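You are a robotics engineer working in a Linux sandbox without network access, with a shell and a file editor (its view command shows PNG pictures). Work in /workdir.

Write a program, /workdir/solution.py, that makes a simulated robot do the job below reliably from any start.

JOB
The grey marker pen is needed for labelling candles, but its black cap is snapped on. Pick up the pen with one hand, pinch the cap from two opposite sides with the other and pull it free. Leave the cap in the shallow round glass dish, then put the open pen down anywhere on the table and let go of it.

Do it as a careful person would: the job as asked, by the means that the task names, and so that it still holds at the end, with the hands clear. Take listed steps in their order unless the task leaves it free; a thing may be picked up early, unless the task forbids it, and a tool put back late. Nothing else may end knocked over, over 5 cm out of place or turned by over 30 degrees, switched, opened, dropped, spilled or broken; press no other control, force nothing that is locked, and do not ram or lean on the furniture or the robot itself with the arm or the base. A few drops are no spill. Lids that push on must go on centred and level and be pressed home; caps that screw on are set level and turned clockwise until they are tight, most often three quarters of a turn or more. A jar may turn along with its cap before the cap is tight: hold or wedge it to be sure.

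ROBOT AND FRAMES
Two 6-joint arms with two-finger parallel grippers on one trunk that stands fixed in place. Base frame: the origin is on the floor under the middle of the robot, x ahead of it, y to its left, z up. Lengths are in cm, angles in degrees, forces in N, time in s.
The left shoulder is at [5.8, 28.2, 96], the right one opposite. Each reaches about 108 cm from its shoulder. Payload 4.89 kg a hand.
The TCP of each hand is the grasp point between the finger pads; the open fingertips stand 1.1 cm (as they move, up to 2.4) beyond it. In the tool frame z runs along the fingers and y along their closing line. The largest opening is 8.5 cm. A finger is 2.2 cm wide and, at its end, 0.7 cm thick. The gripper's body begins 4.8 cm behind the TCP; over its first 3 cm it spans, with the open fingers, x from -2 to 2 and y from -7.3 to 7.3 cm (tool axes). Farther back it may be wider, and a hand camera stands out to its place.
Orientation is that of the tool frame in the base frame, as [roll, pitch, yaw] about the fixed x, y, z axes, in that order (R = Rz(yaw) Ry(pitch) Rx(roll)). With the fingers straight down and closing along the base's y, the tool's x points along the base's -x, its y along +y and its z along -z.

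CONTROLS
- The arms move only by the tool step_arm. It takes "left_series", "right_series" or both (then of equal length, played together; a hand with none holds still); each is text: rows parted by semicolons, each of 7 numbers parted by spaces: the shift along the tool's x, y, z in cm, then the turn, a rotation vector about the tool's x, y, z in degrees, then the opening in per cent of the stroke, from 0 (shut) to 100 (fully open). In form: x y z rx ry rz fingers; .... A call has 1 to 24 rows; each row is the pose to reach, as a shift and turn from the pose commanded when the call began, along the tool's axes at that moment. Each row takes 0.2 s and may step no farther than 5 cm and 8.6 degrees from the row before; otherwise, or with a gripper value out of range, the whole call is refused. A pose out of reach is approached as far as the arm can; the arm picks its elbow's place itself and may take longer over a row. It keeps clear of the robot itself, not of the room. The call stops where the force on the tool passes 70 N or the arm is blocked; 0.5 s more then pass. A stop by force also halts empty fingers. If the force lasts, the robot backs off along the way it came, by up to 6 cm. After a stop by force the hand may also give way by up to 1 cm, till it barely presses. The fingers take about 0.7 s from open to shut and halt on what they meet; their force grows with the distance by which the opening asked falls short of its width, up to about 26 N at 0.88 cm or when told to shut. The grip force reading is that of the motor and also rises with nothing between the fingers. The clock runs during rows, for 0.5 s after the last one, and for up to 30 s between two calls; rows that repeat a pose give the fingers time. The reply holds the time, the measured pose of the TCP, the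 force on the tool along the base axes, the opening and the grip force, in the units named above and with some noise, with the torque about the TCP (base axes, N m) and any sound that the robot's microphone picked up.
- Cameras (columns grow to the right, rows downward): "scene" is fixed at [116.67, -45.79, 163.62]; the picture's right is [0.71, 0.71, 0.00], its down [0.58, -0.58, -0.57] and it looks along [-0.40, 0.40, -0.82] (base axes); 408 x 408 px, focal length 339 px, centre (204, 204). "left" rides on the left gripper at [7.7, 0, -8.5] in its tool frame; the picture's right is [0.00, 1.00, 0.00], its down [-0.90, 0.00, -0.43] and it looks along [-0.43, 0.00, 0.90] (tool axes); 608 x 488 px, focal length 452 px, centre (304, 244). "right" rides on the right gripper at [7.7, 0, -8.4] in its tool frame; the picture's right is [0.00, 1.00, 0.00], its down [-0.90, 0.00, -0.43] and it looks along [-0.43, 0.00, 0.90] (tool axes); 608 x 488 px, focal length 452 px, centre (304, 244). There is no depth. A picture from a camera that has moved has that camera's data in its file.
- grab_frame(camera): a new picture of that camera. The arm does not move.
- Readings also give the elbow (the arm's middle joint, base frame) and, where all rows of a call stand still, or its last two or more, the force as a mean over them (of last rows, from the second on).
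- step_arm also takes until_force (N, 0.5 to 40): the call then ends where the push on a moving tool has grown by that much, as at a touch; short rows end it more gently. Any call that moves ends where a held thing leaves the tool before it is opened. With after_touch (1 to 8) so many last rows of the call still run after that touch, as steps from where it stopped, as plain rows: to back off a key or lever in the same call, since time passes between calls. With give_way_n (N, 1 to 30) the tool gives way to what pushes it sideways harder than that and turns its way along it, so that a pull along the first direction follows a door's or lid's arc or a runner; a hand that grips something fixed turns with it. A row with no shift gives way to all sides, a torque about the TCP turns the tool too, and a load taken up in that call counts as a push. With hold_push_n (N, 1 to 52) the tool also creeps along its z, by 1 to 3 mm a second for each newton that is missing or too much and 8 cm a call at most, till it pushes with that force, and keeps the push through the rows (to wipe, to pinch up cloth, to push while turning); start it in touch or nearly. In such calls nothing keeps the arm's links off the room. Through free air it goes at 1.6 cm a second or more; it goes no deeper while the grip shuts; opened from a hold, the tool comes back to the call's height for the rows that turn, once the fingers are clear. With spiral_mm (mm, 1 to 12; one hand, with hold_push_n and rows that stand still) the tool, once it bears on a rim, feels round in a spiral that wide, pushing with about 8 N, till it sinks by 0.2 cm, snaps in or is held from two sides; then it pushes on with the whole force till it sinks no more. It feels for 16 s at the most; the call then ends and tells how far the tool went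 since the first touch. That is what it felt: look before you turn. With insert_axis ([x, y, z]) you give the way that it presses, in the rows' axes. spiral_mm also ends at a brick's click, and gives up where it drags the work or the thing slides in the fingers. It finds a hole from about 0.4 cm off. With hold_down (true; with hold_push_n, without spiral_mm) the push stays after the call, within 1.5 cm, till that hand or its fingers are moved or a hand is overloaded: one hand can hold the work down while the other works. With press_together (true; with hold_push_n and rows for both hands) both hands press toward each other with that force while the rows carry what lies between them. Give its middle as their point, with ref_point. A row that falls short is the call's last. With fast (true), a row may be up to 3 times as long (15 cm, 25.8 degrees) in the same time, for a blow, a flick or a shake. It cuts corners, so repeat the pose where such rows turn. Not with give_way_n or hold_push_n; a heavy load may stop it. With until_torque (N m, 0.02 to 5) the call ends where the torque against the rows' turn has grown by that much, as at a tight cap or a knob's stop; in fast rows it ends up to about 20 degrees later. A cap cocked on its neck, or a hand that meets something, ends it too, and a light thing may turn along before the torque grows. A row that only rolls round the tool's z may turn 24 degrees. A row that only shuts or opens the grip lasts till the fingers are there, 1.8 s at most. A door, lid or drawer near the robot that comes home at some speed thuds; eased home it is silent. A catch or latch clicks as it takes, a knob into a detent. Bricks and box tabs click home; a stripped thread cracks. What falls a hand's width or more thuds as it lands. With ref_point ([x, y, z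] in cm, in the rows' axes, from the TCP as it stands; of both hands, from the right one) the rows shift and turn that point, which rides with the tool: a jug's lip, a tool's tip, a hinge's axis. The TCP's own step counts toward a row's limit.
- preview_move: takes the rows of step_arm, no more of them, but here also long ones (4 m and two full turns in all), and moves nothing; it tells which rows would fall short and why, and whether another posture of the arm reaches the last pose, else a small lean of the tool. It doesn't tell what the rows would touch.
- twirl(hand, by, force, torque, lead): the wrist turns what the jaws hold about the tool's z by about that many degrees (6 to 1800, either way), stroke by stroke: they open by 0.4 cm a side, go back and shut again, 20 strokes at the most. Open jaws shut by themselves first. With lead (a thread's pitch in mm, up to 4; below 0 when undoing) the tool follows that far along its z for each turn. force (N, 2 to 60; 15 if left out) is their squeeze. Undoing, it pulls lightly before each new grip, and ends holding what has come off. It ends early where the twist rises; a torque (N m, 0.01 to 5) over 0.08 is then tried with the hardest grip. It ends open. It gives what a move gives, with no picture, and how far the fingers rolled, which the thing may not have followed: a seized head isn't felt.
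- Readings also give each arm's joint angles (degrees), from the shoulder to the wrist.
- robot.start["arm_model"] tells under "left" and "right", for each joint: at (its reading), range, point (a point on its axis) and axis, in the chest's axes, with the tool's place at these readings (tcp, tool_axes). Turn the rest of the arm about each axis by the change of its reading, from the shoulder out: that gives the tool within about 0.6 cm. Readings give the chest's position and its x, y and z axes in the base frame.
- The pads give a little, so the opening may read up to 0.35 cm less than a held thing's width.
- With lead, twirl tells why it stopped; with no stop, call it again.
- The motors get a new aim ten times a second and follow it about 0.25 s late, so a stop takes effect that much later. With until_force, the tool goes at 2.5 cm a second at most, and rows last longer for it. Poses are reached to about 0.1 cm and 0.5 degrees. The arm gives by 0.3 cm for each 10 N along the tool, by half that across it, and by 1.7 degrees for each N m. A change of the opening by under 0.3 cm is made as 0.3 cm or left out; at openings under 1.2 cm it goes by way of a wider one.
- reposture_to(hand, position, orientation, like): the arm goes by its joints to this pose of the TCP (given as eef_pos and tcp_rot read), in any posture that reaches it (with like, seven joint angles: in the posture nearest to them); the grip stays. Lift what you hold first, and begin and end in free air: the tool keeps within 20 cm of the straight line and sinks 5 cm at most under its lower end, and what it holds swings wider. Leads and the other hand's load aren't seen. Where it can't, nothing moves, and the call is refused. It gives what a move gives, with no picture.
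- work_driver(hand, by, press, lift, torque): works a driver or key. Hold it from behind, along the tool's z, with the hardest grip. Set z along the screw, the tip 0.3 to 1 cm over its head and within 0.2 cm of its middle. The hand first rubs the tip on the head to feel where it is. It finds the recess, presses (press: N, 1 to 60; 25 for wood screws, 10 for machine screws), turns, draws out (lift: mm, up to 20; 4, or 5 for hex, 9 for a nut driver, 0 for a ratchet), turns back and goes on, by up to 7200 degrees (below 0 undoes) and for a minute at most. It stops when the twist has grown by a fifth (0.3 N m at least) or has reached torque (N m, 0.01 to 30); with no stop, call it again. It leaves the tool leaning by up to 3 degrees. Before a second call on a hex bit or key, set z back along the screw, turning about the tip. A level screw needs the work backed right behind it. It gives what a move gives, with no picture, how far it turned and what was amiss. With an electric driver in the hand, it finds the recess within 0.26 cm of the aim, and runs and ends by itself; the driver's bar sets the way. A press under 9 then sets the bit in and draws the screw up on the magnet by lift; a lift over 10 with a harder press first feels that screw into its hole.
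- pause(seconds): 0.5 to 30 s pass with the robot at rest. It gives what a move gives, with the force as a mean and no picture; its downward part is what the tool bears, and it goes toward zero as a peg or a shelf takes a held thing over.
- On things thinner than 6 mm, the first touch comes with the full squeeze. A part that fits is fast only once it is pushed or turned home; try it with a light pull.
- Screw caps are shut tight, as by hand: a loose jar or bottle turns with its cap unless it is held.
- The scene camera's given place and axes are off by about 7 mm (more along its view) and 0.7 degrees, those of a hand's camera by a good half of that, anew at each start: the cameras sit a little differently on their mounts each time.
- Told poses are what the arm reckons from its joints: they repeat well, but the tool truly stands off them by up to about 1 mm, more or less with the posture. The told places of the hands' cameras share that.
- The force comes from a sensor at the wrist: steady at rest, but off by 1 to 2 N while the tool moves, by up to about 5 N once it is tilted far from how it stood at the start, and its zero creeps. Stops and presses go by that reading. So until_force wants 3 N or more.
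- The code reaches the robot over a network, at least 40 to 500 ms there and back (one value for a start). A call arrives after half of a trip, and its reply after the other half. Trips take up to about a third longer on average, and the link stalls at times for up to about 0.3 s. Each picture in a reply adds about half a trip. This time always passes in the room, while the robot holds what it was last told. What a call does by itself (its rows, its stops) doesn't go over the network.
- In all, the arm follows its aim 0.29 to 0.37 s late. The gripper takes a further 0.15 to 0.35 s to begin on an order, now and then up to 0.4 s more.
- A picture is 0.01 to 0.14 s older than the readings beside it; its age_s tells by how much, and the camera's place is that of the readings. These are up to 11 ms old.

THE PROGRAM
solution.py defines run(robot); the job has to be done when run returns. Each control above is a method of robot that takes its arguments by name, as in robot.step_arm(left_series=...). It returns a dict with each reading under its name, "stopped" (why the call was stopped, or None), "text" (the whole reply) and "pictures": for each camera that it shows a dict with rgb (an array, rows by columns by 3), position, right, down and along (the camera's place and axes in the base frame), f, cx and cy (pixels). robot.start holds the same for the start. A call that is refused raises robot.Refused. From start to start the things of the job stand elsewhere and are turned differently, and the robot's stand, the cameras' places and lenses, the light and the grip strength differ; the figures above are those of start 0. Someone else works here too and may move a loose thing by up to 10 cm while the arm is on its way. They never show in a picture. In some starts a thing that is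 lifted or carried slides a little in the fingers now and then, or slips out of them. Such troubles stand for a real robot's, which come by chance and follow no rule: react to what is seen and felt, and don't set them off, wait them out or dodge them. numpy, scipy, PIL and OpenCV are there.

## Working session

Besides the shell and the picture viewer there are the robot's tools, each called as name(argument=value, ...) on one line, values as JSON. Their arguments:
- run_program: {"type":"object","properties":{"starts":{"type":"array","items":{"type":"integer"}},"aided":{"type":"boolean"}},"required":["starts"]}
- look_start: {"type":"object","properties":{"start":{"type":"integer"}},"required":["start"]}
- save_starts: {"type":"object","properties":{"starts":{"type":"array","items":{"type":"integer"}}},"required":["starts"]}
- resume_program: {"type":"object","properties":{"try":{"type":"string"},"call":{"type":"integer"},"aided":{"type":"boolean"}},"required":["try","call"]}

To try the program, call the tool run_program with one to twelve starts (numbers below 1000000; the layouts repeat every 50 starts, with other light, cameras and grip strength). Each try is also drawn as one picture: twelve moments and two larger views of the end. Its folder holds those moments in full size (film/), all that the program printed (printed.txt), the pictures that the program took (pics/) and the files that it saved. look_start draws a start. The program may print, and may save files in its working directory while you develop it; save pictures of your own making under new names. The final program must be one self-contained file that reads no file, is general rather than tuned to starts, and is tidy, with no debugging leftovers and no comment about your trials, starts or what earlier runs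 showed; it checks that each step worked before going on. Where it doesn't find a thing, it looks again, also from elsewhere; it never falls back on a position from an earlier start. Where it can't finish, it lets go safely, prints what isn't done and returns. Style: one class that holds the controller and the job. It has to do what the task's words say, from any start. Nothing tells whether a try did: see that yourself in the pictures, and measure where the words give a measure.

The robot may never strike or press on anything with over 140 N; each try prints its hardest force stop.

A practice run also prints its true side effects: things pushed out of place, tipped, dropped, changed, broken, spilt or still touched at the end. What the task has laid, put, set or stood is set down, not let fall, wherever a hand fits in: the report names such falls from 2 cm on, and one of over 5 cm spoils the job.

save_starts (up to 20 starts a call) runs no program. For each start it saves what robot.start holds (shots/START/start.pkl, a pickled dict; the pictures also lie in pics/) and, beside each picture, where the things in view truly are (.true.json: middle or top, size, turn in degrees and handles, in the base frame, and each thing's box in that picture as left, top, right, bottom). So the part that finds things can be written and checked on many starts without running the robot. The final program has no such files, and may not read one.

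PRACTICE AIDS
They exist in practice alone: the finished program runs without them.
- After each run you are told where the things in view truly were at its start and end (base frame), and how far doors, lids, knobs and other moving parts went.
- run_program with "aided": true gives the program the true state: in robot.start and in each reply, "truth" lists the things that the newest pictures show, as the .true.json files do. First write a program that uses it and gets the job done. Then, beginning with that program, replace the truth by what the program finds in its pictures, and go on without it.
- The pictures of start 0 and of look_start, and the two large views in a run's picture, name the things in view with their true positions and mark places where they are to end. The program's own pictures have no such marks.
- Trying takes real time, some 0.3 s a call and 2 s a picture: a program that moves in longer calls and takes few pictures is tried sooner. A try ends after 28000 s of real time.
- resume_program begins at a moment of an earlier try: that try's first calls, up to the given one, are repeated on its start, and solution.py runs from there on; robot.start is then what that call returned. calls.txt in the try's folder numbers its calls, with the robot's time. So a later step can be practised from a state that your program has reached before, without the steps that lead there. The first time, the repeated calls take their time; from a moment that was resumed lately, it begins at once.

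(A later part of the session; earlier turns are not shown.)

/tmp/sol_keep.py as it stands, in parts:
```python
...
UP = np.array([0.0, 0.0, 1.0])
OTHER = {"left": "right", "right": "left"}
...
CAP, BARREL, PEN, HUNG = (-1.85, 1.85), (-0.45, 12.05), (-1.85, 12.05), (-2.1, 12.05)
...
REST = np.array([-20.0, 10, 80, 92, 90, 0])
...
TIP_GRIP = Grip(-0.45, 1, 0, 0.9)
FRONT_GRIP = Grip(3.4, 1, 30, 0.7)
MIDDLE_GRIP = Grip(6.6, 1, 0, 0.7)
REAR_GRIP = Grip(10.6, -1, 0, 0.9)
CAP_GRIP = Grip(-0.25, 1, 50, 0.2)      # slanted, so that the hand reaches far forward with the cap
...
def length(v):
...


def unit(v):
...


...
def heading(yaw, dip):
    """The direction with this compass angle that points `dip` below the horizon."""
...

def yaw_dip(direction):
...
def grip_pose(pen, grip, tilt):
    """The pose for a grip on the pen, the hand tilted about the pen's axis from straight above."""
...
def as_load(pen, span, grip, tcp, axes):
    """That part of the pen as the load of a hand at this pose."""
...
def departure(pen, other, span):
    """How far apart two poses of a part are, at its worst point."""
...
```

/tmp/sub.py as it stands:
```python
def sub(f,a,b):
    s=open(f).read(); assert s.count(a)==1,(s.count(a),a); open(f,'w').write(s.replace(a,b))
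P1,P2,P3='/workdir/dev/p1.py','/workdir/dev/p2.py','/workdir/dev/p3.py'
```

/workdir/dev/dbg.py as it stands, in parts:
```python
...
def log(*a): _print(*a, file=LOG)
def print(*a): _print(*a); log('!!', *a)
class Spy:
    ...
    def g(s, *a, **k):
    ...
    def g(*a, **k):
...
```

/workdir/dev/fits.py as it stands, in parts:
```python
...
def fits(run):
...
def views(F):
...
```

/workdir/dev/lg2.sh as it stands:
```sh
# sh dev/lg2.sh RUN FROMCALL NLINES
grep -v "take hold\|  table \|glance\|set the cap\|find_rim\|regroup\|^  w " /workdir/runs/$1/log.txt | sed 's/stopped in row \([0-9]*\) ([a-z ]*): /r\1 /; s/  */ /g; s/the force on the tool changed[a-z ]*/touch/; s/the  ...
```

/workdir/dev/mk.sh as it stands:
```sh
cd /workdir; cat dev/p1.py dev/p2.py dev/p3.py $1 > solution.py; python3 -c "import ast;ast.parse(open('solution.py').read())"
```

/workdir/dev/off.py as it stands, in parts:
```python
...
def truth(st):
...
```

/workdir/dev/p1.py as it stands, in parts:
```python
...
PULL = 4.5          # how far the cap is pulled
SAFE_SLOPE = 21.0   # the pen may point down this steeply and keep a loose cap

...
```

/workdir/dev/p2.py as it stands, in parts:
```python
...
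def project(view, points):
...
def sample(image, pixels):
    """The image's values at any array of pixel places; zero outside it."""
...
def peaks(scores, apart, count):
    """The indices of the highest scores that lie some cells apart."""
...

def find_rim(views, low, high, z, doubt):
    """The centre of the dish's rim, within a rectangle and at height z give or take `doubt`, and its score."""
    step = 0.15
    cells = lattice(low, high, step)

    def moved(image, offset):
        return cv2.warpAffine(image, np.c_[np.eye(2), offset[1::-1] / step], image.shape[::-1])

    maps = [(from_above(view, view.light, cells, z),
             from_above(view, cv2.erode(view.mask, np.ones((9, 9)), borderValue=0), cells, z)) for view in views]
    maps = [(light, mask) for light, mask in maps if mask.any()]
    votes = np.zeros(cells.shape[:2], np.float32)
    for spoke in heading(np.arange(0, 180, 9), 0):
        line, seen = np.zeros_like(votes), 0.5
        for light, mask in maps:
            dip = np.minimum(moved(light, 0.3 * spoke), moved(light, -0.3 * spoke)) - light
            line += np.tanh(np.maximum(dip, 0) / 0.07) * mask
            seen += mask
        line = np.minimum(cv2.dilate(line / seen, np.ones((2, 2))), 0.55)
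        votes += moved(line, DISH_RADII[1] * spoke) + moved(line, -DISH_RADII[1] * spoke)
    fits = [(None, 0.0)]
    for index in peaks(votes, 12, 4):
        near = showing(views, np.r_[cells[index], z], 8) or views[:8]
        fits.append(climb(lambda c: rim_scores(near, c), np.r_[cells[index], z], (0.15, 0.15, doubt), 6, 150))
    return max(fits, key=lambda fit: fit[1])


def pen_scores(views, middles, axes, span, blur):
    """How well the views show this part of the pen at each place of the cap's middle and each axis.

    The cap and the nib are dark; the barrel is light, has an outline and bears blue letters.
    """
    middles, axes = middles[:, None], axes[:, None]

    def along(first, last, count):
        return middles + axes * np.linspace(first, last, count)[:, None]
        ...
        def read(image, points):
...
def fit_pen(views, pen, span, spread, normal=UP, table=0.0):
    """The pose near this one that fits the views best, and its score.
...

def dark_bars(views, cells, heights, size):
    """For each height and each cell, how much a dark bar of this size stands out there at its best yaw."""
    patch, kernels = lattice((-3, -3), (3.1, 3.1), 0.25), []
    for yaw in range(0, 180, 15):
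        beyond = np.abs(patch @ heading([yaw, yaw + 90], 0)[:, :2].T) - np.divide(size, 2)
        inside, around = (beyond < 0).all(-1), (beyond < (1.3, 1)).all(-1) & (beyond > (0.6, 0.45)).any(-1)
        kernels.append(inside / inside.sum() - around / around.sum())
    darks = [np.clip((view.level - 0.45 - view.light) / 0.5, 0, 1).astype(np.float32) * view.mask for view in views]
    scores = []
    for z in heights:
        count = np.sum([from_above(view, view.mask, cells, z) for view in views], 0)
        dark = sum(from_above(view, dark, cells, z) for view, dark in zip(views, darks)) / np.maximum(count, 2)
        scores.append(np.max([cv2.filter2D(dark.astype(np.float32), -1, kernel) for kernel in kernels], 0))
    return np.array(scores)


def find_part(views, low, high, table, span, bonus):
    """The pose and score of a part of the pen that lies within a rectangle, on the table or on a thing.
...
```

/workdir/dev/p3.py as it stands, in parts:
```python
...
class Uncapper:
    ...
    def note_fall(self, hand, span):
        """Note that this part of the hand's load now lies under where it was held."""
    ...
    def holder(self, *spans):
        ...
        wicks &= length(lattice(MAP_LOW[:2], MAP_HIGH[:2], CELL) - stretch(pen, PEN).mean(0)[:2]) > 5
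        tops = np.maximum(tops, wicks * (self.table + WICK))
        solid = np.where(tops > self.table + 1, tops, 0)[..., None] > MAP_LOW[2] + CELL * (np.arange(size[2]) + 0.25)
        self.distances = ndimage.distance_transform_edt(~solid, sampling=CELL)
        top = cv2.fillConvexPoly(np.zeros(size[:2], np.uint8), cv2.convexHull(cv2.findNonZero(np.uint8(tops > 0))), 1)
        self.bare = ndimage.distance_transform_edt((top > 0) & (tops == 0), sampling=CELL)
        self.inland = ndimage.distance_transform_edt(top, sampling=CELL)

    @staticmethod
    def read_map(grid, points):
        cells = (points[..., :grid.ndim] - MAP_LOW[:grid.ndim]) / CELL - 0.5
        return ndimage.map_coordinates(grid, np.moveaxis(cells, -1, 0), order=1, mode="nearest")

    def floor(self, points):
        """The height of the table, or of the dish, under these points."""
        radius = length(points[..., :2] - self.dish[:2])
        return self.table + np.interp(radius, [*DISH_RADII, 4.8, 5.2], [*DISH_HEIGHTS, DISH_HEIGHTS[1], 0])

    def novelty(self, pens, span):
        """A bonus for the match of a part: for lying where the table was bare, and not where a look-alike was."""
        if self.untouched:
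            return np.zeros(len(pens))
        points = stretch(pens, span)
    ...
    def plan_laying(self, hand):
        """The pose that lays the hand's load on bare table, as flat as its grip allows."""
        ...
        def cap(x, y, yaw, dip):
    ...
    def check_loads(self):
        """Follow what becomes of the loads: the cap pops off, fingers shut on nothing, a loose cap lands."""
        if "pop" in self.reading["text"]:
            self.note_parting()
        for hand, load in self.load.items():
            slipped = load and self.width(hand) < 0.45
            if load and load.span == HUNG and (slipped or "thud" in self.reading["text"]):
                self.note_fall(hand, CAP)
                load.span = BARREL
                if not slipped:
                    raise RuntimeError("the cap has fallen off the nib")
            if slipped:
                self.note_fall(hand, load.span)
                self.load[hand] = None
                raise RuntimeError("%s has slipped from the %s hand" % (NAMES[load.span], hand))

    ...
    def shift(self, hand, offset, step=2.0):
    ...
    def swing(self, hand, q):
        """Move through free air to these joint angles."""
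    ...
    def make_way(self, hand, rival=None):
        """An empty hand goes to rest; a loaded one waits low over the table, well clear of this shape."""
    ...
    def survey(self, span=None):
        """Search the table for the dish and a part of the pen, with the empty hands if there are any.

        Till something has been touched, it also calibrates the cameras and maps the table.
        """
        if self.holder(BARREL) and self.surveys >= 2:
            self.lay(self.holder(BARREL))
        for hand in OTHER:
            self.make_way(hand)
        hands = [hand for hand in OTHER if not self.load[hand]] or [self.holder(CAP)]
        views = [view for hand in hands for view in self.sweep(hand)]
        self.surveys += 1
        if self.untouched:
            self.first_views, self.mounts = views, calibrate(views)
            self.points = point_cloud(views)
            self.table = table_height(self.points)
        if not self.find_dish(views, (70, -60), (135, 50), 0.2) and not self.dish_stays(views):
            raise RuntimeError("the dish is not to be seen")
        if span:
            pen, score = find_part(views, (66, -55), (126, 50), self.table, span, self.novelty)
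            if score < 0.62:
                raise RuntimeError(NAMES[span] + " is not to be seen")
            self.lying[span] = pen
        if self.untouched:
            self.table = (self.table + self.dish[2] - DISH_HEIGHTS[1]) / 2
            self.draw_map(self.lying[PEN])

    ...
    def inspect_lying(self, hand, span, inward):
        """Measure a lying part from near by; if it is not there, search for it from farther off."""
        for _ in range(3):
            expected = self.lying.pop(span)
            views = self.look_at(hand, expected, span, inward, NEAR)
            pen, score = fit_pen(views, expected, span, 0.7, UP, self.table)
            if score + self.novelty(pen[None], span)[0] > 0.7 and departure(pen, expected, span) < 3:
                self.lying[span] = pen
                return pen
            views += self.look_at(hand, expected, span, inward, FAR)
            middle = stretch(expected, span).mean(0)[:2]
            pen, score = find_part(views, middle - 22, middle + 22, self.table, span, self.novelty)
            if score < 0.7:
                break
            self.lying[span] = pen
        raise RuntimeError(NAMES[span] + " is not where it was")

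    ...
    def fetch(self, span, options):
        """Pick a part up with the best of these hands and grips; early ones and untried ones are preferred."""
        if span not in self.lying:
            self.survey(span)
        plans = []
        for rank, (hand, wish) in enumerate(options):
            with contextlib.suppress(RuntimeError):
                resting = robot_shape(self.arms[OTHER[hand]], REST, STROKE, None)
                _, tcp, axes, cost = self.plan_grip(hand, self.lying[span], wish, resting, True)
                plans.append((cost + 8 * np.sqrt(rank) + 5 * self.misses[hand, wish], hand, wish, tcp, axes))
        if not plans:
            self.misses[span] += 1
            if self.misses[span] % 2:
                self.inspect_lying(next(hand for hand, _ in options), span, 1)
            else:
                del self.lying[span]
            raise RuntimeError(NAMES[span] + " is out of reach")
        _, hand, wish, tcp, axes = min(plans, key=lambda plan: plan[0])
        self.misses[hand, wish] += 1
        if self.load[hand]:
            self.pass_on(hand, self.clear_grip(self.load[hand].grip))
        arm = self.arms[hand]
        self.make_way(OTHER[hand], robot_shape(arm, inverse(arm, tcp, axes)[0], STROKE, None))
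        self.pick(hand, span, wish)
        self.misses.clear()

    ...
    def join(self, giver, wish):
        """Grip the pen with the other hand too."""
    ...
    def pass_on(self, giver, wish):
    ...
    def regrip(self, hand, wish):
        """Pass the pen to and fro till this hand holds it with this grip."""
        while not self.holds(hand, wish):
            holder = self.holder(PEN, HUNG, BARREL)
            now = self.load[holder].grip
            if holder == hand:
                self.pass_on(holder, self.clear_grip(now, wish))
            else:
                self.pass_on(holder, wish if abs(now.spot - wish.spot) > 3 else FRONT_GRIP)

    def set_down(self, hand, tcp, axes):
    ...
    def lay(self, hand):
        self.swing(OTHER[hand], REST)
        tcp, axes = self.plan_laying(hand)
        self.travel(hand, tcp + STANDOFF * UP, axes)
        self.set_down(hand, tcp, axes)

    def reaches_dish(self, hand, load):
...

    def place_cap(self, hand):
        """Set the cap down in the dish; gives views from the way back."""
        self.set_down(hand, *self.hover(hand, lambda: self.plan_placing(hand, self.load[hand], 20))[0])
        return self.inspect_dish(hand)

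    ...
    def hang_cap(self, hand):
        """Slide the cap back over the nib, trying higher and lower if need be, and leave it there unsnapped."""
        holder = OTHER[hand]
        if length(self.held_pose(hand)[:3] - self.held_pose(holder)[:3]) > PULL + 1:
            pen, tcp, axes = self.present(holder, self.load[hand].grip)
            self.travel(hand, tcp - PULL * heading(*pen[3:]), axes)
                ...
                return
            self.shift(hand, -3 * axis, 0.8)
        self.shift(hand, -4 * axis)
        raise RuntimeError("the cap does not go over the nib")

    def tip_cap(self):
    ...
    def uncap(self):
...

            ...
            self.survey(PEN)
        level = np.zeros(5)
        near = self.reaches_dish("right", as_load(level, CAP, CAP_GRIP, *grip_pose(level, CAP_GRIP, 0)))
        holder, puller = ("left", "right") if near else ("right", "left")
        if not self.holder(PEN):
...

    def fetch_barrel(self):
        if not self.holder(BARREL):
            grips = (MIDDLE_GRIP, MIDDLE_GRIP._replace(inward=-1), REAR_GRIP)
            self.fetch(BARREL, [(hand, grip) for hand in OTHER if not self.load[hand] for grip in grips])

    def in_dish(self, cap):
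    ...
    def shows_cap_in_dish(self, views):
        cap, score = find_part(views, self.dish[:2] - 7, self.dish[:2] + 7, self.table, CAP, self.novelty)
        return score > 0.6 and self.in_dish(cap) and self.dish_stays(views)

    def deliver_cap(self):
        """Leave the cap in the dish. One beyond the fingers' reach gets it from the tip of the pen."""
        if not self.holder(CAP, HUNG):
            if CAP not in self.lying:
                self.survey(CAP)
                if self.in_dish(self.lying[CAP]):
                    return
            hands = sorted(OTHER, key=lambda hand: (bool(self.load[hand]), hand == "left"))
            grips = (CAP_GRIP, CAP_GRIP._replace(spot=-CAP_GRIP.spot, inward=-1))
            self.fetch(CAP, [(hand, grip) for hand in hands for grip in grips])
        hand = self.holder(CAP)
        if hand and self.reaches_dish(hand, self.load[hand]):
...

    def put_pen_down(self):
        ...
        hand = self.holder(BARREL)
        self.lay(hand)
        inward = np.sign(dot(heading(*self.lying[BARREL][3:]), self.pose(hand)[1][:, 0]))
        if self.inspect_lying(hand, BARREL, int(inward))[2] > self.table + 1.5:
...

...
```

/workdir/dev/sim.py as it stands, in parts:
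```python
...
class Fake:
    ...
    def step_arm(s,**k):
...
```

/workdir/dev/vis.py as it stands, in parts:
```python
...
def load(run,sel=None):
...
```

```bash
cd /workdir && cp dev/p3.py dev/p3_041.py && cp dev/p2.py dev/p2_041.py && python3 - <<'E'
exec(open('/tmp/sub.py').read())
sub(P1,'''SAFE_SLOPE = 21.0''','''SURE = 0.62         # the least score at which a lying part counts as found
SAFE_SLOPE = 21.0''')
sub(P2,'''def dark_bars(''','''def toward_mouth(views, cap):
    """The same pose of the cap with its axis toward the mouth; the closed end is a little narrower."""
    axis, radii, widening = heading(*cap[3:]), np.arange(0.2, 0.8, 0.04), 0
    for view, end, flank in itertools.product(views, (1, -1), (1, -1)):
        side = flank * unit(np.cross(axis, cap[:3] - view.at))
        points = cap[:3] + end * np.linspace(1.6, 1.8, 5)[:, None, None] * axis + radii[:, None] * side
        rises = np.diff(sample(view.light, project(view, points)).mean(0))
        widening += end * np.average(radii[1:], weights=np.maximum(rises, 1e-4) ** 2)
    return cap if widening > 0 else np.r_[cap[:3], yaw_dip(-axis)]


def dark_bars(''')
sub(P3,'''            if score < 0.62:
''','''            if score < SURE:
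''')
sub(P3,'''> 0.7 and departure(pen, expected, span) < 3:
                self.lying[span] = pen
                return pen''','''> SURE and departure(pen, expected, span) < 3:
                self.lying[span] = toward_mouth(views, pen) if span == CAP else pen
                return self.lying[span]''')
sub(P3,'''            if score < 0.7:
                break''','''            if score < SURE:
                break''')
sub(P3,'''            if load and load.span == HUNG and (slipped or "thud" in self.reading["text"]):
                self.note_fall(hand, CAP)
''','''            if load and load.span == HUNG and (slipped or "thud" in self.reading["text"]):
                for span in (CAP, HUNG) if slipped else (CAP,):
                    self.note_fall(hand, span)
''')
sub(P3,'''            self.pass_on(hand, self.clear_grip(self.load[hand].grip))
        arm =''','''            self.lay(hand)
        arm =''')
sub(P3,'''    @staticmethod
    def clear_grip(*taken):
        """A grip on the barrel that is clear of these."""
        return next(grip for grip in (MIDDLE_GRIP, FRONT_GRIP, REAR_GRIP)
                    if all(abs(grip.spot - other.spot) > 3 for other in taken))

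''','')
sub(P3,'''            now = self.load[holder].grip
            if holder == hand:
                self.pass_on(holder, self.clear_grip(now, wish))
            else:
                self.pass_on(holder, wish if abs(now.spot - wish.spot) > 3 else FRONT_GRIP)
''','''            taken = [self.load[holder].grip]
            if holder == hand:
                taken, grips = taken + [wish], (MIDDLE_GRIP, FRONT_GRIP, REAR_GRIP)
            else:
                grips = (wish, FRONT_GRIP, REAR_GRIP)
            self.pass_on(holder, next(grip for grip in grips if all(abs(grip.spot - g.spot) > 3 for g in taken)))
''')
sub(P3,'''        self.swing(OTHER[hand], REST)
        tcp, axes = self.plan_laying(hand)''','''        self.make_way(OTHER[hand])
        tcp, axes = self.plan_laying(hand)''')
sub(P3,'''    def place_cap(self, hand):''','''    def dish_is_near(self):
        """Whether the right hand could set the cap down in the dish."""
        level = np.zeros(5)
        return self.reaches_dish("right", as_load(level, CAP, CAP_GRIP, *grip_pose(level, CAP_GRIP, 0)))

    def place_cap(self, hand):''')
sub(P3,'''        level = np.zeros(5)
        near = self.reaches_dish("right", as_load(level, CAP, CAP_GRIP, *grip_pose(level, CAP_GRIP, 0)))
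''','''        near = self.dish_is_near()
''')
sub(P3,'''        self.shift(hand, -4 * axis)
''','''        self.shift(hand, -4 * axis)
        self.lay(hand)
''')
sub(P3,'''    def fetch_barrel(self):
        if not self.holder(BARREL):
            grips = (MIDDLE_GRIP, MIDDLE_GRIP._replace(inward=-1), REAR_GRIP)
            self.fetch(BARREL, [(hand, grip) for hand in OTHER if not self.load[hand] for grip in grips])
''','''    def fetch_barrel(self, span=BARREL):
        if not self.holder(span):
            grips = (MIDDLE_GRIP, MIDDLE_GRIP._replace(inward=-1), REAR_GRIP)
            self.fetch(span, [(hand, grip) for hand in OTHER if not self.load[hand] for grip in grips])

    def fetch_cap(self):
        """Pick the cap up. To go over the nib, its mouth must point away from the hand."""
        hands = sorted(OTHER, key=lambda hand: (bool(self.load[hand]), hand == "left"))
        second = CAP_GRIP._replace(spot=-CAP_GRIP.spot, inward=-1) if self.dish_is_near() else TIP_GRIP
        self.fetch(CAP, [(hand, grip) for hand in hands for grip in (CAP_GRIP, second)])
''')
sub(P3,'''        cap, score = find_part(views, self.dish[:2] - 7, self.dish[:2] + 7, self.table, CAP, self.novelty)
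        return score > 0.6 and''','''        cap, score = find_part(views, self.dish[:2] - 7, self.dish[:2] + 7, self.floor(self.dish), CAP, self.novelty)
        return score > SURE and''')
sub(P3,'''        if not self.holder(CAP, HUNG):
            if CAP not in self.lying:
                self.survey(CAP)
                if self.in_dish(self.lying[CAP]):
                    return
            hands = sorted(OTHER, key=lambda hand: (bool(self.load[hand]), hand == "left"))
            grips = (CAP_GRIP, CAP_GRIP._replace(spot=-CAP_GRIP.spot, inward=-1))
            self.fetch(CAP, [(hand, grip) for hand in hands for grip in grips])
''','''        if HUNG in self.lying:
            self.fetch_barrel(HUNG)
        if not self.holder(CAP, HUNG):
            if CAP not in self.lying:
                self.survey(CAP)
                if self.in_dish(self.lying[CAP]):
                    return
            self.fetch_cap()
''')
E
cat > /tmp/t21.py <<'E'
exec(open('dev/fits.py').read())
data=pickle.load(open('/tmp/caps.pkl','rb'))
for run,V,pen in data:
    r=[]
    for flip in (0,180):
        p,sc=fit_pen(V,np.r_[pen[:3],pen[3]+flip,0],CAP,0.4,UP,76.3); q=toward_mouth(V,p); r.append(int(heading(*q[3:])@heading(*pen[3:])>0))
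    print(run,r,end='; ')
E
python3 /tmp/t21.py
```

```text
033_start21 [1, 1]; 034_start122 [1, 1]; 034_start135 [1, 0]; 034_start247 [1, 0]; 035_start23 [1, 1]; 035_start24 [1, 1]; 035_start25 [1, 1]; 035_start26 [1, 1]; 035_start27 [1, 1]; 035_start28 [1, 1]; 038_start29 [1, 1]; 038_start30 [1, 1]; 038_start31 [1, 1]; 041_start24 [1, 1]; 041_start30 [1, 1]; 041_start31 [1, 0]; 041_start32 [1, 1]; 
```

```bash
cd /workdir && W=140 sh dev/lg2.sh 041_start3 100 60 | grep -v "truth\|look closely\|fit_pen"; cat dev/x.py | head -30
```

```text
[107 t=208] pinch right
[111 t=218] join right -0.45
 plan pass the pen [ 88.03 26.03 85.25 -96.61 -1.84 69.54 -8.56] cost 7.0
[118 t=246] pinch left
[126 t=270] join left 10.4
 plan pass the pen [ 91.95 26.18 95.26 -134.55 -4.22 12.62 9.23] cost 7.6
[134 t=303] pinch right
 >> 138 left None ['heard: pop'] [95.28, 30.09, 96.5] F [-0.6, 0.8, -0.1] w 1.08 1.04
[138 t=314] hang_cap left
[138 t=314] thread left
 sight [92.2 26.96 96.69] moved [-0.12 -0.06 -0.01]
 sight [92.19 26.92 96.7 ] moved [0.03 0.03 0.01]
 sight [92.21 26.94 96.7 ] moved [-0.03 0. -0. ]
 >> 147 left r11 touch[] [92.09, 26.89, 96.73] F [0.1, 1.3, -0.3] w 1.08 1.04
[153 t=349] tip_cap
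 plan tip the cap into the dish [117.18 -20.78 21.99 1.32 3.71 28.93 43.92 -0.07] cost 5.1
 stays 1 True 0.31
 find_part [117.82 -13.96 81. -88.96 -0.03] 0.67 | cap al -7.69 ac 4.74 yaw 47 dip 9
[164 t=378] inspect_dish right
 stays 2 True 0.70
 find_part [114.97 -21.29 76.59 22.81 0.12] 0.77 | cap al 0.13 ac 0.81 yaw 159 dip 9
 stays 2 True 0.70
[168 t=392] join right 6.6
 plan pass the pen [ 92.02 26.39 94.66 -135.87 -4.93 10.95 4.49] cost 9.7
[176 t=424] pinch left
[184 t=448] lay left
 plan lay the open pen down [ 91.05 25.52 -121.53 -0. 0. ] cost 1.2
[186 t=455] set_down left
 >> 188 left r7 touch[] [87.66, 19.92, 78.51] F [0.0, -0.4, 0.4] w 0.97 2.56
!! end calls 199 t 484 cpu 116
RESUME[:]=['035_start24',125]
def act(u):
    send=Uncapper.send; pp=Uncapper.plan_path
    def p2(s,hand,goal):
        q=pp(s,hand,goal); c,r,w=robot_shape(s.arms[hand],q,max(s.width(hand),s.opening[hand]),s.load[hand]); g=s.read_map(s.distances,c)-r
        t=forward(s.arms[hand],q)[0]; log(np.c_[t,g.min(1),g.argmin(1),c[np.arange(200),g.argmin(1)]][::6]); log('min',g.min(),g.min(1).argmin(), q[0],q[-1]); return q
    def s2(s,hand,tcps,axes,**o):
        send(s,hand,tcps,axes,**o); log('send',s.robot.n,len(tcps),s.pose(hand)[0],s.joints(hand),s.reading[hand+'_contact_force'])
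        cv2.imwrite('s%d.png'%s.robot.n,np.asarray(s.robot.r.grab_frame(camera='scene')['pictures']['scene']['rgb'])[...,::-1])
    Uncapper.send=s2; Uncapper.plan_path=p2
    u.hover('right', lambda: u.plan_placing('right', u.load['right'], 20))
ACT[0]=act
```

```bash
cd /workdir && cat > dev/x.py <<'E'
def which(u):
    for st in range(50):
        try: s=pickle.load(open('/workdir/shots/%d/start.pkl'%st,'rb'))
        except Exception: continue
        if length(np.array(s['left_eef_pos'])-u.robot.start['left_eef_pos'])+length(np.array(s['right_eef_pos'])-u.robot.start['right_eef_pos'])<.15: return st
PLAN={0:('hang_cap','left'),1:('hang_cap','left'),2:('tip_cap','right'),6:('tip_cap','right'),7:('hang_cap','left'),8:('hang_cap','right')}
DONE=[]
def inject(name):
    f=getattr(Uncapper,name)
    def g(s,*a):
        st=which(s)
        if not DONE and PLAN.get(st,('',))[0]==name:
            DONE.append(st); h=PLAN[st][1]; log('!! test drop',st,name,h)
            s.reading=s.robot.step_arm(**{h+'_series':'0 0 0 0 0 0 30; 0 0 0 0 0 0 30'})
            s.reading=s.robot.step_arm(**{h+'_series':'0 0 0 0 0 0 0; 0 0 0 0 0 0 0'}); s.check_loads()
        return f(s,*a)
    setattr(Uncapper,name,g)
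inject('hang_cap'); inject('tip_cap')
_tm=toward_mouth
def toward_mouth(views,cap):
    r=_tm(views,cap)
    if DONE==[7]: DONE.append(0); r=np.r_[r[:3],r[3]+180,0]; log('!! test flip')
    log('   mouth',r); return r
E
python3 - <<'E'
import pickle,numpy as np,os
for st in range(10):
    s=pickle.load(open(f'/workdir/shots/{st}/start.pkl','rb')); print(st,s['left_eef_pos'],s['right_eef_pos'])
E
sh dev/mk.sh "dev/dbg.py dev/x.py"
```

```text
0 [54.48, 27.87, 108.64] [52.57, -19.44, 105.1]
1 [57.42, 26.94, 106.44] [67.7, -32.47, 105.97]
2 [66.98, 27.04, 101.32] [68.33, -35.99, 104.38]
3 [61.71, 20.5, 108.23] [63.5, -20.54, 104.27]
4 [52.38, 19.96, 109.44] [51.76, -21.46, 108.8]
5 [58.8, 27.09, 107.18] [64.36, -37.53, 104.9]
6 [64.48, 30.3, 100.42] [58.94, -21.95, 107.07]
7 [59.92, 20.4, 103.24] [62.28, -30.84, 106.22]
8 [51.9, 21.18, 105.98] [53.9, -25.57, 104.16]
9 [53.27, 17.35, 105.11] [57.3, -25.09, 103.24]
```

run_program(starts=[0,1,2,6,7,8], aided=true)

```text
start 0: the program ran to its end; ended at 534 s after 241 calls; force stops 0; side effects: none; picture: runs/042_start0/film.png
truly, at the start (base frame, cm): marker pen middle [97.0, 7.2, 85.0], turned 0.0 degrees; glass dish middle [117.0, -17.2, 76.7], turned -83.0 degrees; round scale tare key middle [81.4, -22.7, 77.8], slid to -0.0 (shut 0.0, open 0.1); round scale power key middle [81.2, -31.2, 77.8], slid to -0.0 (shut 0.0, open 0.1)
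truly, at the end (base frame, cm): marker pen middle [84.8, 19.4, 76.5], turned -127.0 degrees; glass dish middle [117.0, -17.2, 76.7], turned -83.0 degrees; bar spoon middle [92.1, -43.9, 88.8], turned -116.0 degrees; shallow plastic cup middle [81.8, -52.1, 77.1], turned -90.0 degrees; small steel jug middle [91.1, -49.2, 81.1], turned 67.0 degrees; round scale power key middle [81.2, -31.2, 77.8], slid to -0.0 (shut 0.0, open 0.1)
truly, parts that move: round scale tare key slides from 0 (shut) to 1 (open) mm: -0 at the start, -0 to -0 on the way, -0 at the end; round scale power key slides from 0 (shut) to 1 (open) mm: -0 at the start, -0 to -0 on the way, -0 at the end; thermometer trigger slides from 0 (shut) to 5 (open) mm: -0 at the start, -0 to -0 on the way, -0 at the end
Setback: the cap has slipped from the left hand.
Setback: the cap is not where it was.
Setback: there is no room or reach to move the right arm.
Setback: there is no room or reach to move the right arm.
Setback: there is no room or reach to move the right arm.
Setback: there is no room or reach to move the right arm.
Setback: there is no room or reach to move the right arm.
Setback: there is no room or reach to move the right arm.
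Setback: there is no room or reach to move the right arm.
Setback: there is no room or reach to move the right arm.
Setback: there is no room or reach to move the right arm.
Setback: there is no room or reach to move the right arm.
Setback: there is no room or reach to move the right arm.
Setback: there is no room or reach to move the right arm.
Setback: there is no room or reach to move the right arm.
Setback: there is no room or reach to move the right arm.
Setback: there is no room or reach to move the right arm.
Setback: there is no room or reach to move the right arm.
Setback: there is no room or reach to move the right arm.
Setback: there is no room or reach to move the right arm.
Setback: there is no room or reach to move the right arm.
Setback: there is no room or reach to move the right arm.
Setback: there is no room or reach to move the right arm.
Setback: there is no room or reach to move the right arm.
Setback: there is no room or reach to move the right arm.
Not done: the cap is not in the dish; the open pen is not put down.
end calls 241 t 533 cpu 278

start 1: the program ran to its end; ended at 403 s after 190 calls; force stops 0; side effects: none; picture: runs/042_start1/film.png
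truly, at the start (base frame, cm): marker pen middle [102.0, 2.2, 85.0], turned 0.0 degrees; glass dish middle [117.8, -1.2, 76.7], turned 0.0 degrees; round scale power key middle [86.2, -36.2, 77.8], slid to -0.0 (shut 0.0, open 0.1); round scale tare key middle [86.4, -27.7, 77.8], slid to -0.0 (shut 0.0, open 0.1); bar spoon middle [97.1, -48.9, 88.8], turned -116.0 degrees; round scale middle [92.7, -32.1, 76.9], turned -92.0 degrees; tall steel jug middle [95.7, -13.6, 82.1], turned -29.0 degrees; shallow plastic cup middle [86.8, -57.1, 77.1], turned -90.0 degrees; small steel jug middle [96.1, -54.2, 81.1], turned 67.0 degrees
truly, at the end (base frame, cm): marker pen middle [87.1, 13.5, 76.5], turned -18.0 degrees; glass dish middle [117.8, -1.2, 76.7], turned 0.0 degrees; bar spoon middle [97.1, -48.9, 88.8], turned -116.0 degrees; shallow plastic cup middle [86.8, -57.1, 77.1], turned -90.0 degrees; round scale power key middle [86.2, -36.2, 77.8], slid to -0.0 (shut 0.0, open 0.1)
truly, parts that move: round scale power key slides from 0 (shut) to 1 (open) mm: -0 at the start, -0 to -0 on the way, -0 at the end; round scale tare key slides from 0 (shut) to 1 (open) mm: -0 at the start, -0 to -0 on the way, -0 at the end; thermometer trigger slides from 0 (shut) to 5 (open) mm: -0 at the start, -0 to -0 on the way, -0 at the end
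Setback: the cap has slipped from the left hand.
Setback: there is no room or reach to move the right arm.
Setback: there is no room or reach to move the right arm.
Setback: there is no room or reach to move the right arm.
Setback: there is no room or reach to move the right arm.
Setback: there is no room or reach to move the right arm.
Setback: there is no room or reach to move the right arm.
Setback: there is no room or reach to move the right arm.
Setback: there is no room or reach to move the right arm.
Setback: there is no room or reach to move the right arm.
Setback: there is no room or reach to move the right arm.
Setback: there is no room or reach to move the right arm.
Setback: there is no room or reach to move the right arm.
Setback: there is no room or reach to move the right arm.
Setback: there is no room or reach to move the right arm.
Setback: there is no room or reach to move the right arm.
Setback: there is no room or reach to move the right arm.
Setback: there is no room or reach to move the right arm.
Setback: there is no room or reach to move the right arm.
Setback: there is no room or reach to move the right arm.
Setback: there is no room or reach to move the right arm.
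Setback: there is no room or reach to move the right arm.
Setback: there is no room or reach to move the right arm.
Setback: there is no room or reach to move the right arm.
Setback: there is no room or reach to move the right arm.
Not done: the cap is not in the dish; the open pen is not put down.
end calls 190 t 403 cpu 242

start 2: the program ran to its end; ended at 456 s after 205 calls; force stops 0; side effects: none; picture: runs/042_start2/film.png
truly, at the start (base frame, cm): marker pen middle [92.0, 2.2, 85.0], turned 0.0 degrees; glass dish middle [106.1, -3.2, 76.7], turned 0.0 degrees; bar spoon middle [87.1, -48.9, 88.8], turned -116.0 degrees; round scale power key middle [76.2, -36.2, 77.8], slid to -0.0 (shut 0.0, open 0.1); round scale tare key middle [76.4, -27.7, 77.8], slid to -0.0 (shut 0.0, open 0.1); round scale middle [82.7, -32.1, 76.9], turned -92.0 degrees; small steel jug middle [86.1, -54.2, 81.1], turned 67.0 degrees; marker cap middle [91.9, 8.0, 85.0], turned 0.0 degrees; shallow plastic cup middle [76.8, -57.1, 77.1], turned -90.0 degrees; tall steel jug middle [85.7, -13.6, 82.1], turned -29.0 degrees; card stand middle [97.0, -29.8, 77.7], turned -34.0 degrees; wick holder middle [99.6, -53.8, 86.5], turned -128.0 degrees; glass beaker middle [98.6, -45.4, 79.6], turned -80.0 degrees; candle middle [92.0, 3.0, 80.3], turned -90.0 degrees; wooden pot middle [101.1, 28.4, 79.0], turned -90.0 degrees; wick middle [99.2, -54.4, 84.2], turned -90.0 degrees
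truly, at the end (base frame, cm): marker pen middle [83.0, 25.7, 76.5], turned -136.0 degrees; glass dish middle [106.1, -3.2, 76.7], turned 0.0 degrees; bar spoon middle [87.1, -48.9, 88.8], turned -116.0 degrees; shallow plastic cup middle [76.8, -57.1, 77.1], turned -90.0 degrees; round scale power key middle [76.2, -36.2, 77.8], slid to -0.0 (shut 0.0, open 0.1); small steel jug middle [86.1, -54.2, 81.1], turned 67.0 degrees; round scale tare key middle [76.4, -27.7, 77.8], slid to -0.0 (shut 0.0, open 0.1); round scale middle [82.7, -32.1, 76.9], turned -92.0 degrees; wick holder middle [99.6, -53.8, 86.5], turned -128.0 degrees
truly, parts that move: round scale power key slides from 0 (shut) to 1 (open) mm: -0 at the start, -0 to -0 on the way, -0 at the end; round scale tare key slides from 0 (shut) to 1 (open) mm: -0 at the start, -0 to -0 on the way, -0 at the end; thermometer trigger slides from 0 (shut) to 5 (open) mm: -0 at the start, -0 to -0 on the way, -0 at the end
Setback: the right arm was held up.
Setback: the right arm was held up.
Setback: the open pen has slipped from the right hand.
Setback: the pen does not sit in the left hand as it did.
Setback: there is no room or reach to pass the pen.
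Setback: there is no room or reach to pass the pen.
Setback: there is no room or reach to pass the pen.
Setback: there is no room or reach to pass the pen.
Setback: there is no room or reach to pass the pen.
Setback: there is no room or reach to pass the pen.
Setback: there is no room or reach to pass the pen.
Setback: there is no room or reach to pass the pen.
Setback: there is no room or reach to pass the pen.
Setback: there is no room or reach to pass the pen.
Setback: there is no room or reach to pass the pen.
Setback: there is no room or reach to pass the pen.
Setback: there is no room or reach to pass the pen.
Setback: there is no room or reach to pass the pen.
Setback: there is no room or reach to pass the pen.
Setback: there is no room or reach to pass the pen.
Setback: there is no room or reach to pass the pen.
Setback: there is no room or reach to pass the pen.
Setback: there is no room or reach to pass the pen.
Setback: there is no room or reach to pass the pen.
Setback: there is no room or reach to pass the pen.
Not done: the cap is not in the dish; the open pen is not put down.
end calls 205 t 456 cpu 176

start 6: the program ran to its end; ended at 963 s after 479 calls; force stops 0; side effects: none; picture: runs/042_start6/film.png
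truly, at the start (base frame, cm): marker pen middle [102.0, 2.2, 85.0], turned 0.0 degrees; glass dish middle [120.5, -2.2, 76.7], turned 165.0 degrees; round scale tare key middle [86.4, -27.7, 77.8], slid to -0.0 (shut 0.0, open 0.1); round scale power key middle [86.2, -36.2, 77.8], slid to -0.0 (shut 0.0, open 0.1)
truly, at the end (base frame, cm): marker pen middle [85.5, 14.8, 76.5], turned 156.0 degrees; glass dish middle [120.5, -2.2, 76.7], turned 165.0 degrees; shallow plastic cup middle [86.8, -57.1, 77.1], turned -90.0 degrees; round scale power key middle [86.2, -36.2, 77.8], slid to -0.0 (shut 0.0, open 0.1)
truly, parts that move: round scale tare key slides from 0 (shut) to 1 (open) mm: -0 at the start, -0 to -0 on the way, -0 at the end; round scale power key slides from 0 (shut) to 1 (open) mm: -0 at the start, -0 to -0 on the way, -0 at the end; thermometer trigger slides from 0 (shut) to 5 (open) mm: -0 at the start, -0 to -0 on the way, -0 at the end
Setback: the open pen has slipped from the right hand.
Setback: the cap is not to be seen in the dish.
Setback: the cap is out of reach.
Setback: the cap is out of reach.
Setback: there is nothing under the right hand.
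Setback: there is nothing under the right hand.
Setback: there is nothing under the right hand.
Setback: there is nothing under the right hand.
Setback: the right arm was held up.
Setback: there is nothing under the right hand.
Setback: the right arm was held up.
Setback: the right arm was held up.
Setback: there is nothing under the right hand.
Setback: there is nothing under the right hand.
Setback: there is nothing under the right hand.
Setback: the right arm was held up.
Setback: the right arm was held up.
Setback: there is nothing under the right hand.
Setback: there is nothing under the right hand.
Setback: there is nothing under the right hand.
Setback: there is nothing under the right hand.
Setback: there is nothing under the right hand.
Setback: the right arm was held up.
Setback: the open pen has slipped from the right hand.
Setback: the cap is out of reach.
Not done: the cap is not in the dish; the open pen is not put down.
end calls 479 t 963 cpu 234

start 7: the program ran to its end; ended at 1701 s after 926 calls; force stops 0; side effects: marker/cap on the floor; marker/cap was dropped, not set down; picture: runs/042_start7/film.png
truly, at the start (base frame, cm): marker pen middle [97.0, 2.2, 85.0], turned 0.0 degrees; glass dish middle [110.0, -0.9, 76.7], turned -128.0 degrees; round scale tare key middle [81.4, -27.7, 77.8], slid to -0.0 (shut 0.0, open 0.1); round scale power key middle [81.2, -36.2, 77.8], slid to -0.0 (shut 0.0, open 0.1); bar spoon middle [92.1, -48.9, 88.8], turned -116.0 degrees; round scale middle [87.7, -32.1, 76.9], turned -92.0 degrees; tall steel jug middle [90.7, -13.6, 82.1], turned -29.0 degrees; marker cap middle [96.9, 8.0, 85.0], turned 0.0 degrees; shallow plastic cup middle [81.8, -57.1, 77.1], turned -90.0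 degrees; small steel jug middle [91.1, -54.2, 81.1], turned 67.0 degrees
truly, at the end (base frame, cm): marker pen middle [88.7, 18.7, 76.5], turned -110.0 degrees; glass dish middle [110.0, -0.9, 76.7], turned -128.0 degrees; bar spoon middle [92.1, -48.9, 88.8], turned -116.0 degrees; shallow plastic cup middle [81.8, -57.1, 77.1], turned -90.0 degrees; round scale power key middle [81.2, -36.2, 77.8], slid to -0.0 (shut 0.0, open 0.1); small steel jug middle [91.1, -54.2, 81.1], turned 67.0 degrees
truly, parts that move: round scale tare key slides from 0 (shut) to 1 (open) mm: -0 at the start, -0 to -0 on the way, -0 at the end; round scale power key slides from 0 (shut) to 1 (open) mm: -0 at the start, -0 to -0 on the way, -0 at the end; thermometer trigger slides from 0 (shut) to 5 (open) mm: -0 at the start, -0 to -0 on the way, -0 at the end
Setback: the pen has slipped from the left hand.
Setback: there is no room or reach to take hold.
Setback: the pen has slipped from the left hand.
Setback: the pen has slipped from the left hand.
Setback: the cap has slipped from the left hand.
Setback: the cap has slipped from the left hand.
Setback: the cap is not where it was.
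Setback: the cap is not where it was.
Setback: the cap is not where it was.
Setback: the cap is not to be seen.
Setback: the cap is not to be seen.
Setback: the cap is not to be seen.
Setback: the cap is not to be seen.
Setback: the cap is not to be seen.
Not done: the cap is not in the dish; the open pen is not put down.
end calls 926 t 1700 cpu 351

start 8: the program ran to its end; ended at 1190 s after 761 calls; force stops 0; side effects: none; picture: runs/042_start8/film.png
truly, at the start (base frame, cm): marker pen middle [102.0, -2.8, 85.0], turned 0.0 degrees; glass dish middle [122.1, -25.0, 76.7], turned 1.0 degrees; round scale tare key middle [86.4, -32.7, 77.8], slid to -0.0 (shut 0.0, open 0.1); round scale power key middle [86.2, -41.2, 77.8], slid to -0.0 (shut 0.0, open 0.1)
truly, at the end (base frame, cm): marker pen middle [93.3, 10.2, 76.5], turned 175.0 degrees; glass dish middle [122.1, -25.0, 76.7], turned 1.0 degrees; bar spoon middle [97.1, -53.9, 88.8], turned -116.0 degrees; round scale power key middle [86.2, -41.2, 77.8], slid to -0.0 (shut 0.0, open 0.1)
truly, parts that move: round scale tare key slides from 0 (shut) to 1 (open) mm: -0 at the start, -0 to -0 on the way, -0 at the end; round scale power key slides from 0 (shut) to 1 (open) mm: -0 at the start, -0 to -0 on the way, -0 at the end; thermometer trigger slides from 0 (shut) to 5 (open) mm: -0 at the start, -0 to -0 on the way, -0 at the end
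Setback: the dish is not to be seen.
Setback: the dish is not to be seen.
Setback: the dish is not to be seen.
Setback: the dish is not to be seen.
Setback: the dish is not to be seen.
Setback: the dish is not to be seen.
Not done: the cap is not in the dish; the open pen is not put down.
end calls 761 t 1190 cpu 323
```

```bash
cd /workdir; grep "find_rim\|stays\|table" runs/042_start8/log.txt | head -20; echo; W=200 sh dev/lg2.sh 042_start2 100 44 | grep -v "truth\|look closely"
```

```text
   find_rim [122.2  -25.09  76.99] 0.42 
   stays 44 False False
   find_rim [122.1  -25.04  77.18] 0.39 
   stays 44 False False
   find_rim [122.19 -25.11  77.05] 0.38 
   stays 44 False False
   find_rim [122.18 -25.09  77.01] 0.41 
   stays 44 False False
   find_rim [122.16 -25.11  77.08] 0.41 
   stays 44 False False
   find_rim [122.21 -25.06  77.08] 0.41 
   stays 44 False False
   find_rim [122.18 -25.1   77.09] 0.44 
  table 75.90 dish [122.18 -25.1   77.09]

[107 t=160] pinch right
[111 t=168] join right -0.45
 plan pass the pen [ 85.42 24.91 82.81 -108.22 -1.31 65.89 -12.55] cost 6.8
 fit_pen [ 85.33 24.93 82.62 -107.06 -3.1 ] 0.78 | pen al -0.13 ac 0.11 yaw -7 dip -1 | cap al -0.13 ac 0.03
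 fit_pen [ 85.33 24.93 82.63 -107.05 -2.96] 0.78 | pen al -0.12 ac 0.11 yaw -7 dip -1 | cap al -0.13 ac 0.04
[118 t=196] pinch left
 >> 125 right None ['right hand out of reach, approached as far as the arm can: row 7 (row 7: the arm would meet the other arm; sho'] [67.38, 12.55, 91.34] F [-0.9, -0.8, 0.2] w 1.12 2.56
!! Setback: the right arm was held up.
[126 t=213] join left 10.4
 plan pass the pen [ 90.79 20.29 95.84 -166.63 -4.03 26.96 -9.09] cost 7.0
 >> 129 right None ['right hand out of reach, approached as far as the arm can: row 10 (row 10: the arm would meet the other arm; s'] [63.65, 13.58, 93.24] F [-0.5, -0.8, 0.0] w 1.08 3.16
!! Setback: the right arm was held up.
[130 t=232] join left 10.4
 plan pass the pen [ 90.84 20.29 95.85 -166.62 -4.03 26.88 -9.05] cost 6.8
 fit_pen [ 90.93 20.15 95.84 -166.36 -2.98] 0.61 | pen al -0.19 ac 0.08 yaw -175 dip -1 | cap al -0.21 ac 0.18
 fit_pen [ 90.93 20.15 95.84 -166.39 -2.98] 0.61 | pen al -0.19 ac 0.08 yaw -175 dip -1 | cap al -0.21 ac 0.19
[138 t=264] pinch right
 >> 142 left None ['heard: pop'] [95.57, 22.16, 96.81] F [-0.1, 1.2, 0.9] w 1.08 1.04
[142 t=273] hang_cap left
[142 t=273] thread left
 sight [91.34 21.03 97.14] moved [-0.12 0.05 0.03]
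 sight [91.26 21.01 97.1 ] moved [ 0.09 -0.03 -0.01]
 sight [91.26 20.97 97.13] moved [0.03 0.05 0.03]
 >> 151 left r11 touch[] [91.27, 20.97, 97.11] F [-0.4, 1.2, 0.4] w 1.08 1.04
!! test drop 2 tip_cap right
 >> 158 right None ['heard: thud, thud, thud'] [78.33, 17.12, 96.37] F [-0.8, -1.6, 0.8] w 2.56 2.6
!! Setback: the open pen has slipped from the right hand.
[161 t=318] pick left the pen 6.6
 fit_pen [ 91.03 22.89 76.62 178.83 0.36] 0.23 | pen al -3.61 ac 1.19 yaw -20 dip 0 | cap al -3.22 ac 1.85
 find_part [ 87.72 24.57 76.58 -155.49 -0.02] 0.84 | pen al -0.88 ac 0.14 yaw 6 dip -0 | cap al 0.19 ac 0.10
 fit_pen [ 87.88 24.87 76.61 -155.88 0.31] 0.71 | pen al -1.15 ac 0.16 yaw 5 dip 0 | cap al -0.08 ac 0.19
[179 t=358] pinch left
[183 t=366] tip_cap
[183 t=366] join left 10.4
 plan pass the pen [ 91.19 20.29 94.65 -166.24 -5.49 28.11 9.3 ] cost 7.9
 fit_pen [ 91.21 19.99 93.83 -168.1 -9.01] 0.39 | pen al -1.18 ac 0.28 yaw -8 dip -4 | cap al -0.30 ac 0.27
 fit_pen [ 90.98 20.14 93.98 177.89 -31.18] 0.47 | pen al -0.33 ac 2.89 yaw -22 dip -26 | cap al -0.01 ac 0.20
!! slid 5.6 [ -0.2 -0.19 -0.66 343.88 -25.9 ]
!! Setback: the pen does not sit in the left hand as it did.
[190 t=392] tip_cap
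```

View /workdir/runs/042_start8/film.png

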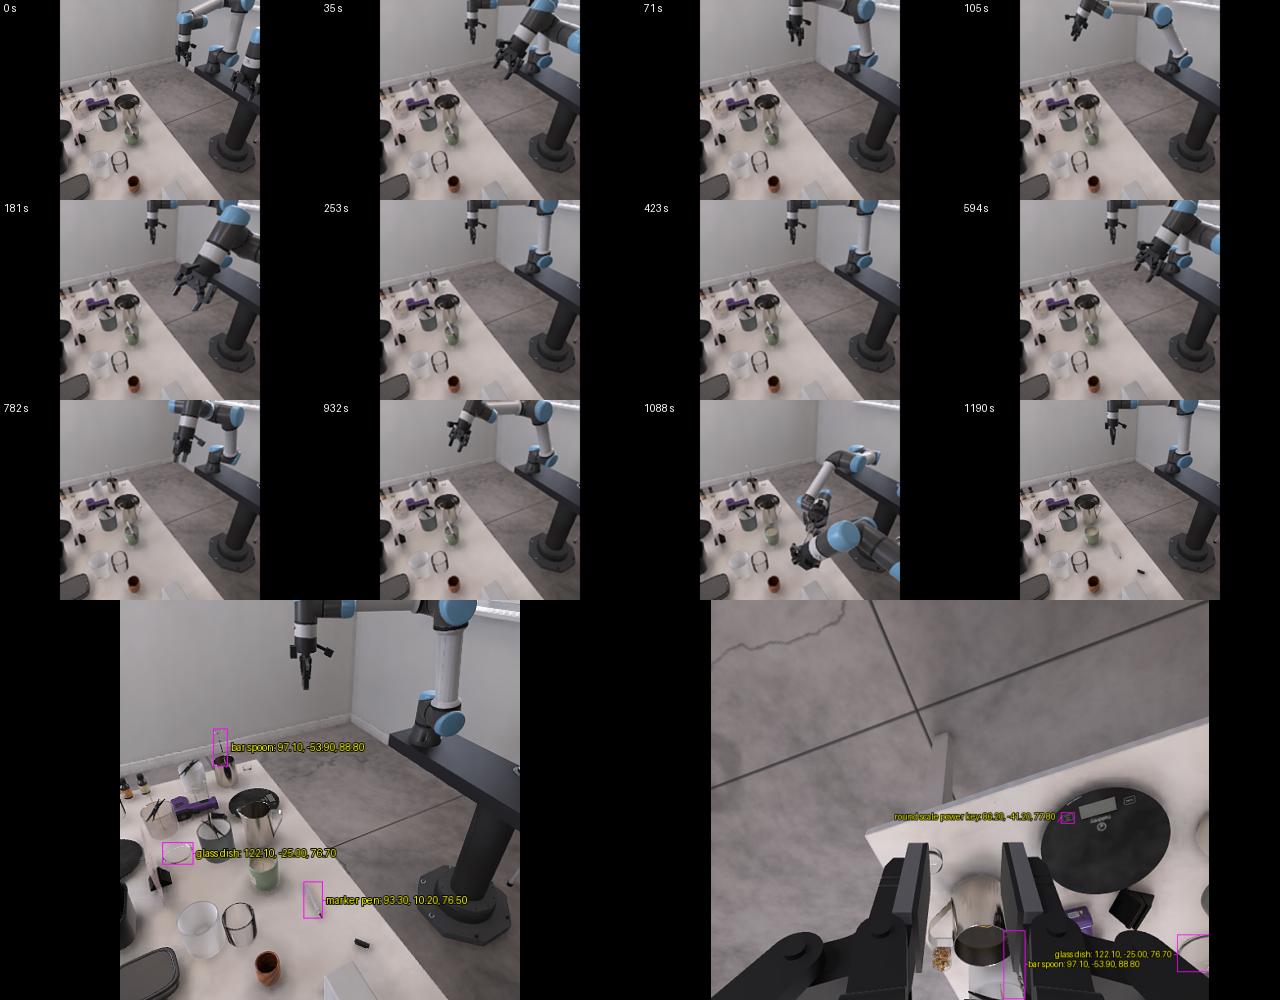

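```bash
cd /workdir && cat > /tmp/t23.py <<'E'
exec(open('dev/fits.py').read())
src=open('dev/p2.py').read(); i=src.index('def find_rim'); j=src.index('def pen_scores')
exec(src[i:j].replace('return max(fits, key=lambda fit: fit[1])','return fits[1:]').replace('peaks(votes, 12, 4)','peaks(votes, 12, 8)'))
for run in sys.argv[1:]:
    F=[f for f in fits(run) if f.name=='find_rim'][0]; V=views(F); T=truth(int(run.split('start')[1]))['glass dish']
    R=find_rim(V,*F.args)
    print(run,T[:2],' '.join(('*' if length(c[:2]-T[:2])<1 else '')+'%.2f'%s for c,s in R),flush=True)
E
grep -h -m1 "find_rim" runs/03[4-9]*/log.txt runs/04*/log.txt | awk '{print $NF}' | sort | tr '\n' ' '; echo; python3 /tmp/t23.py 042_start8 042_start0 042_start6 041_start4 041_start3 034_start8 041_start24 041_start31 042_start1 042_start7 035_start23
```

```text
0.42 0.45 0.46 0.49 0.49 0.49 0.50 0.50 0.50 0.50 0.50 0.51 0.51 0.55 0.56 0.56 0.56 0.57 0.58 0.58 0.58 0.58 0.58 0.59 0.59 0.59 0.60 0.60 0.65 0.67 0.67 
042_start8 [122.1 -25. ] *0.31 0.17 0.14 0.14 0.09 0.12 0.11 0.11
042_start0 [117.  -17.2] *0.36 0.21 0.18 0.13 0.14 0.14 0.12 0.10
042_start6 [120.5  -2.2] 0.15 0.14 0.12 0.12 0.11 0.09 0.10 0.17
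041_start4 [122.3 -15.7] *0.30 0.17 0.15 0.12 0.12 0.12 0.16 0.11
041_start3 [116.9 -21.1] *0.47 0.25 0.17 0.13 0.15 0.16 0.12 0.15
034_start8 [122.1 -25. ] *0.31 0.17 0.13 0.12 0.11 0.10 0.12 0.11
041_start24 [110.  -29.9] *0.42 0.15 0.19 0.13 0.18 0.15 0.14 0.09
041_start31 [110.  -24.9] *0.38 0.25 0.15 0.14 0.12 0.11 0.12 0.16
042_start1 [117.8  -1.2] *0.31 0.16 0.15 0.15 0.11 0.13 0.10 0.09
042_start7 [110.   -0.9] *0.32 0.18 0.13 0.15 0.12 0.16 0.13 0.14
035_start23 [115.  -24.9] *0.46 0.15 0.12 0.11 0.15 0.11 0.07 0.11
```

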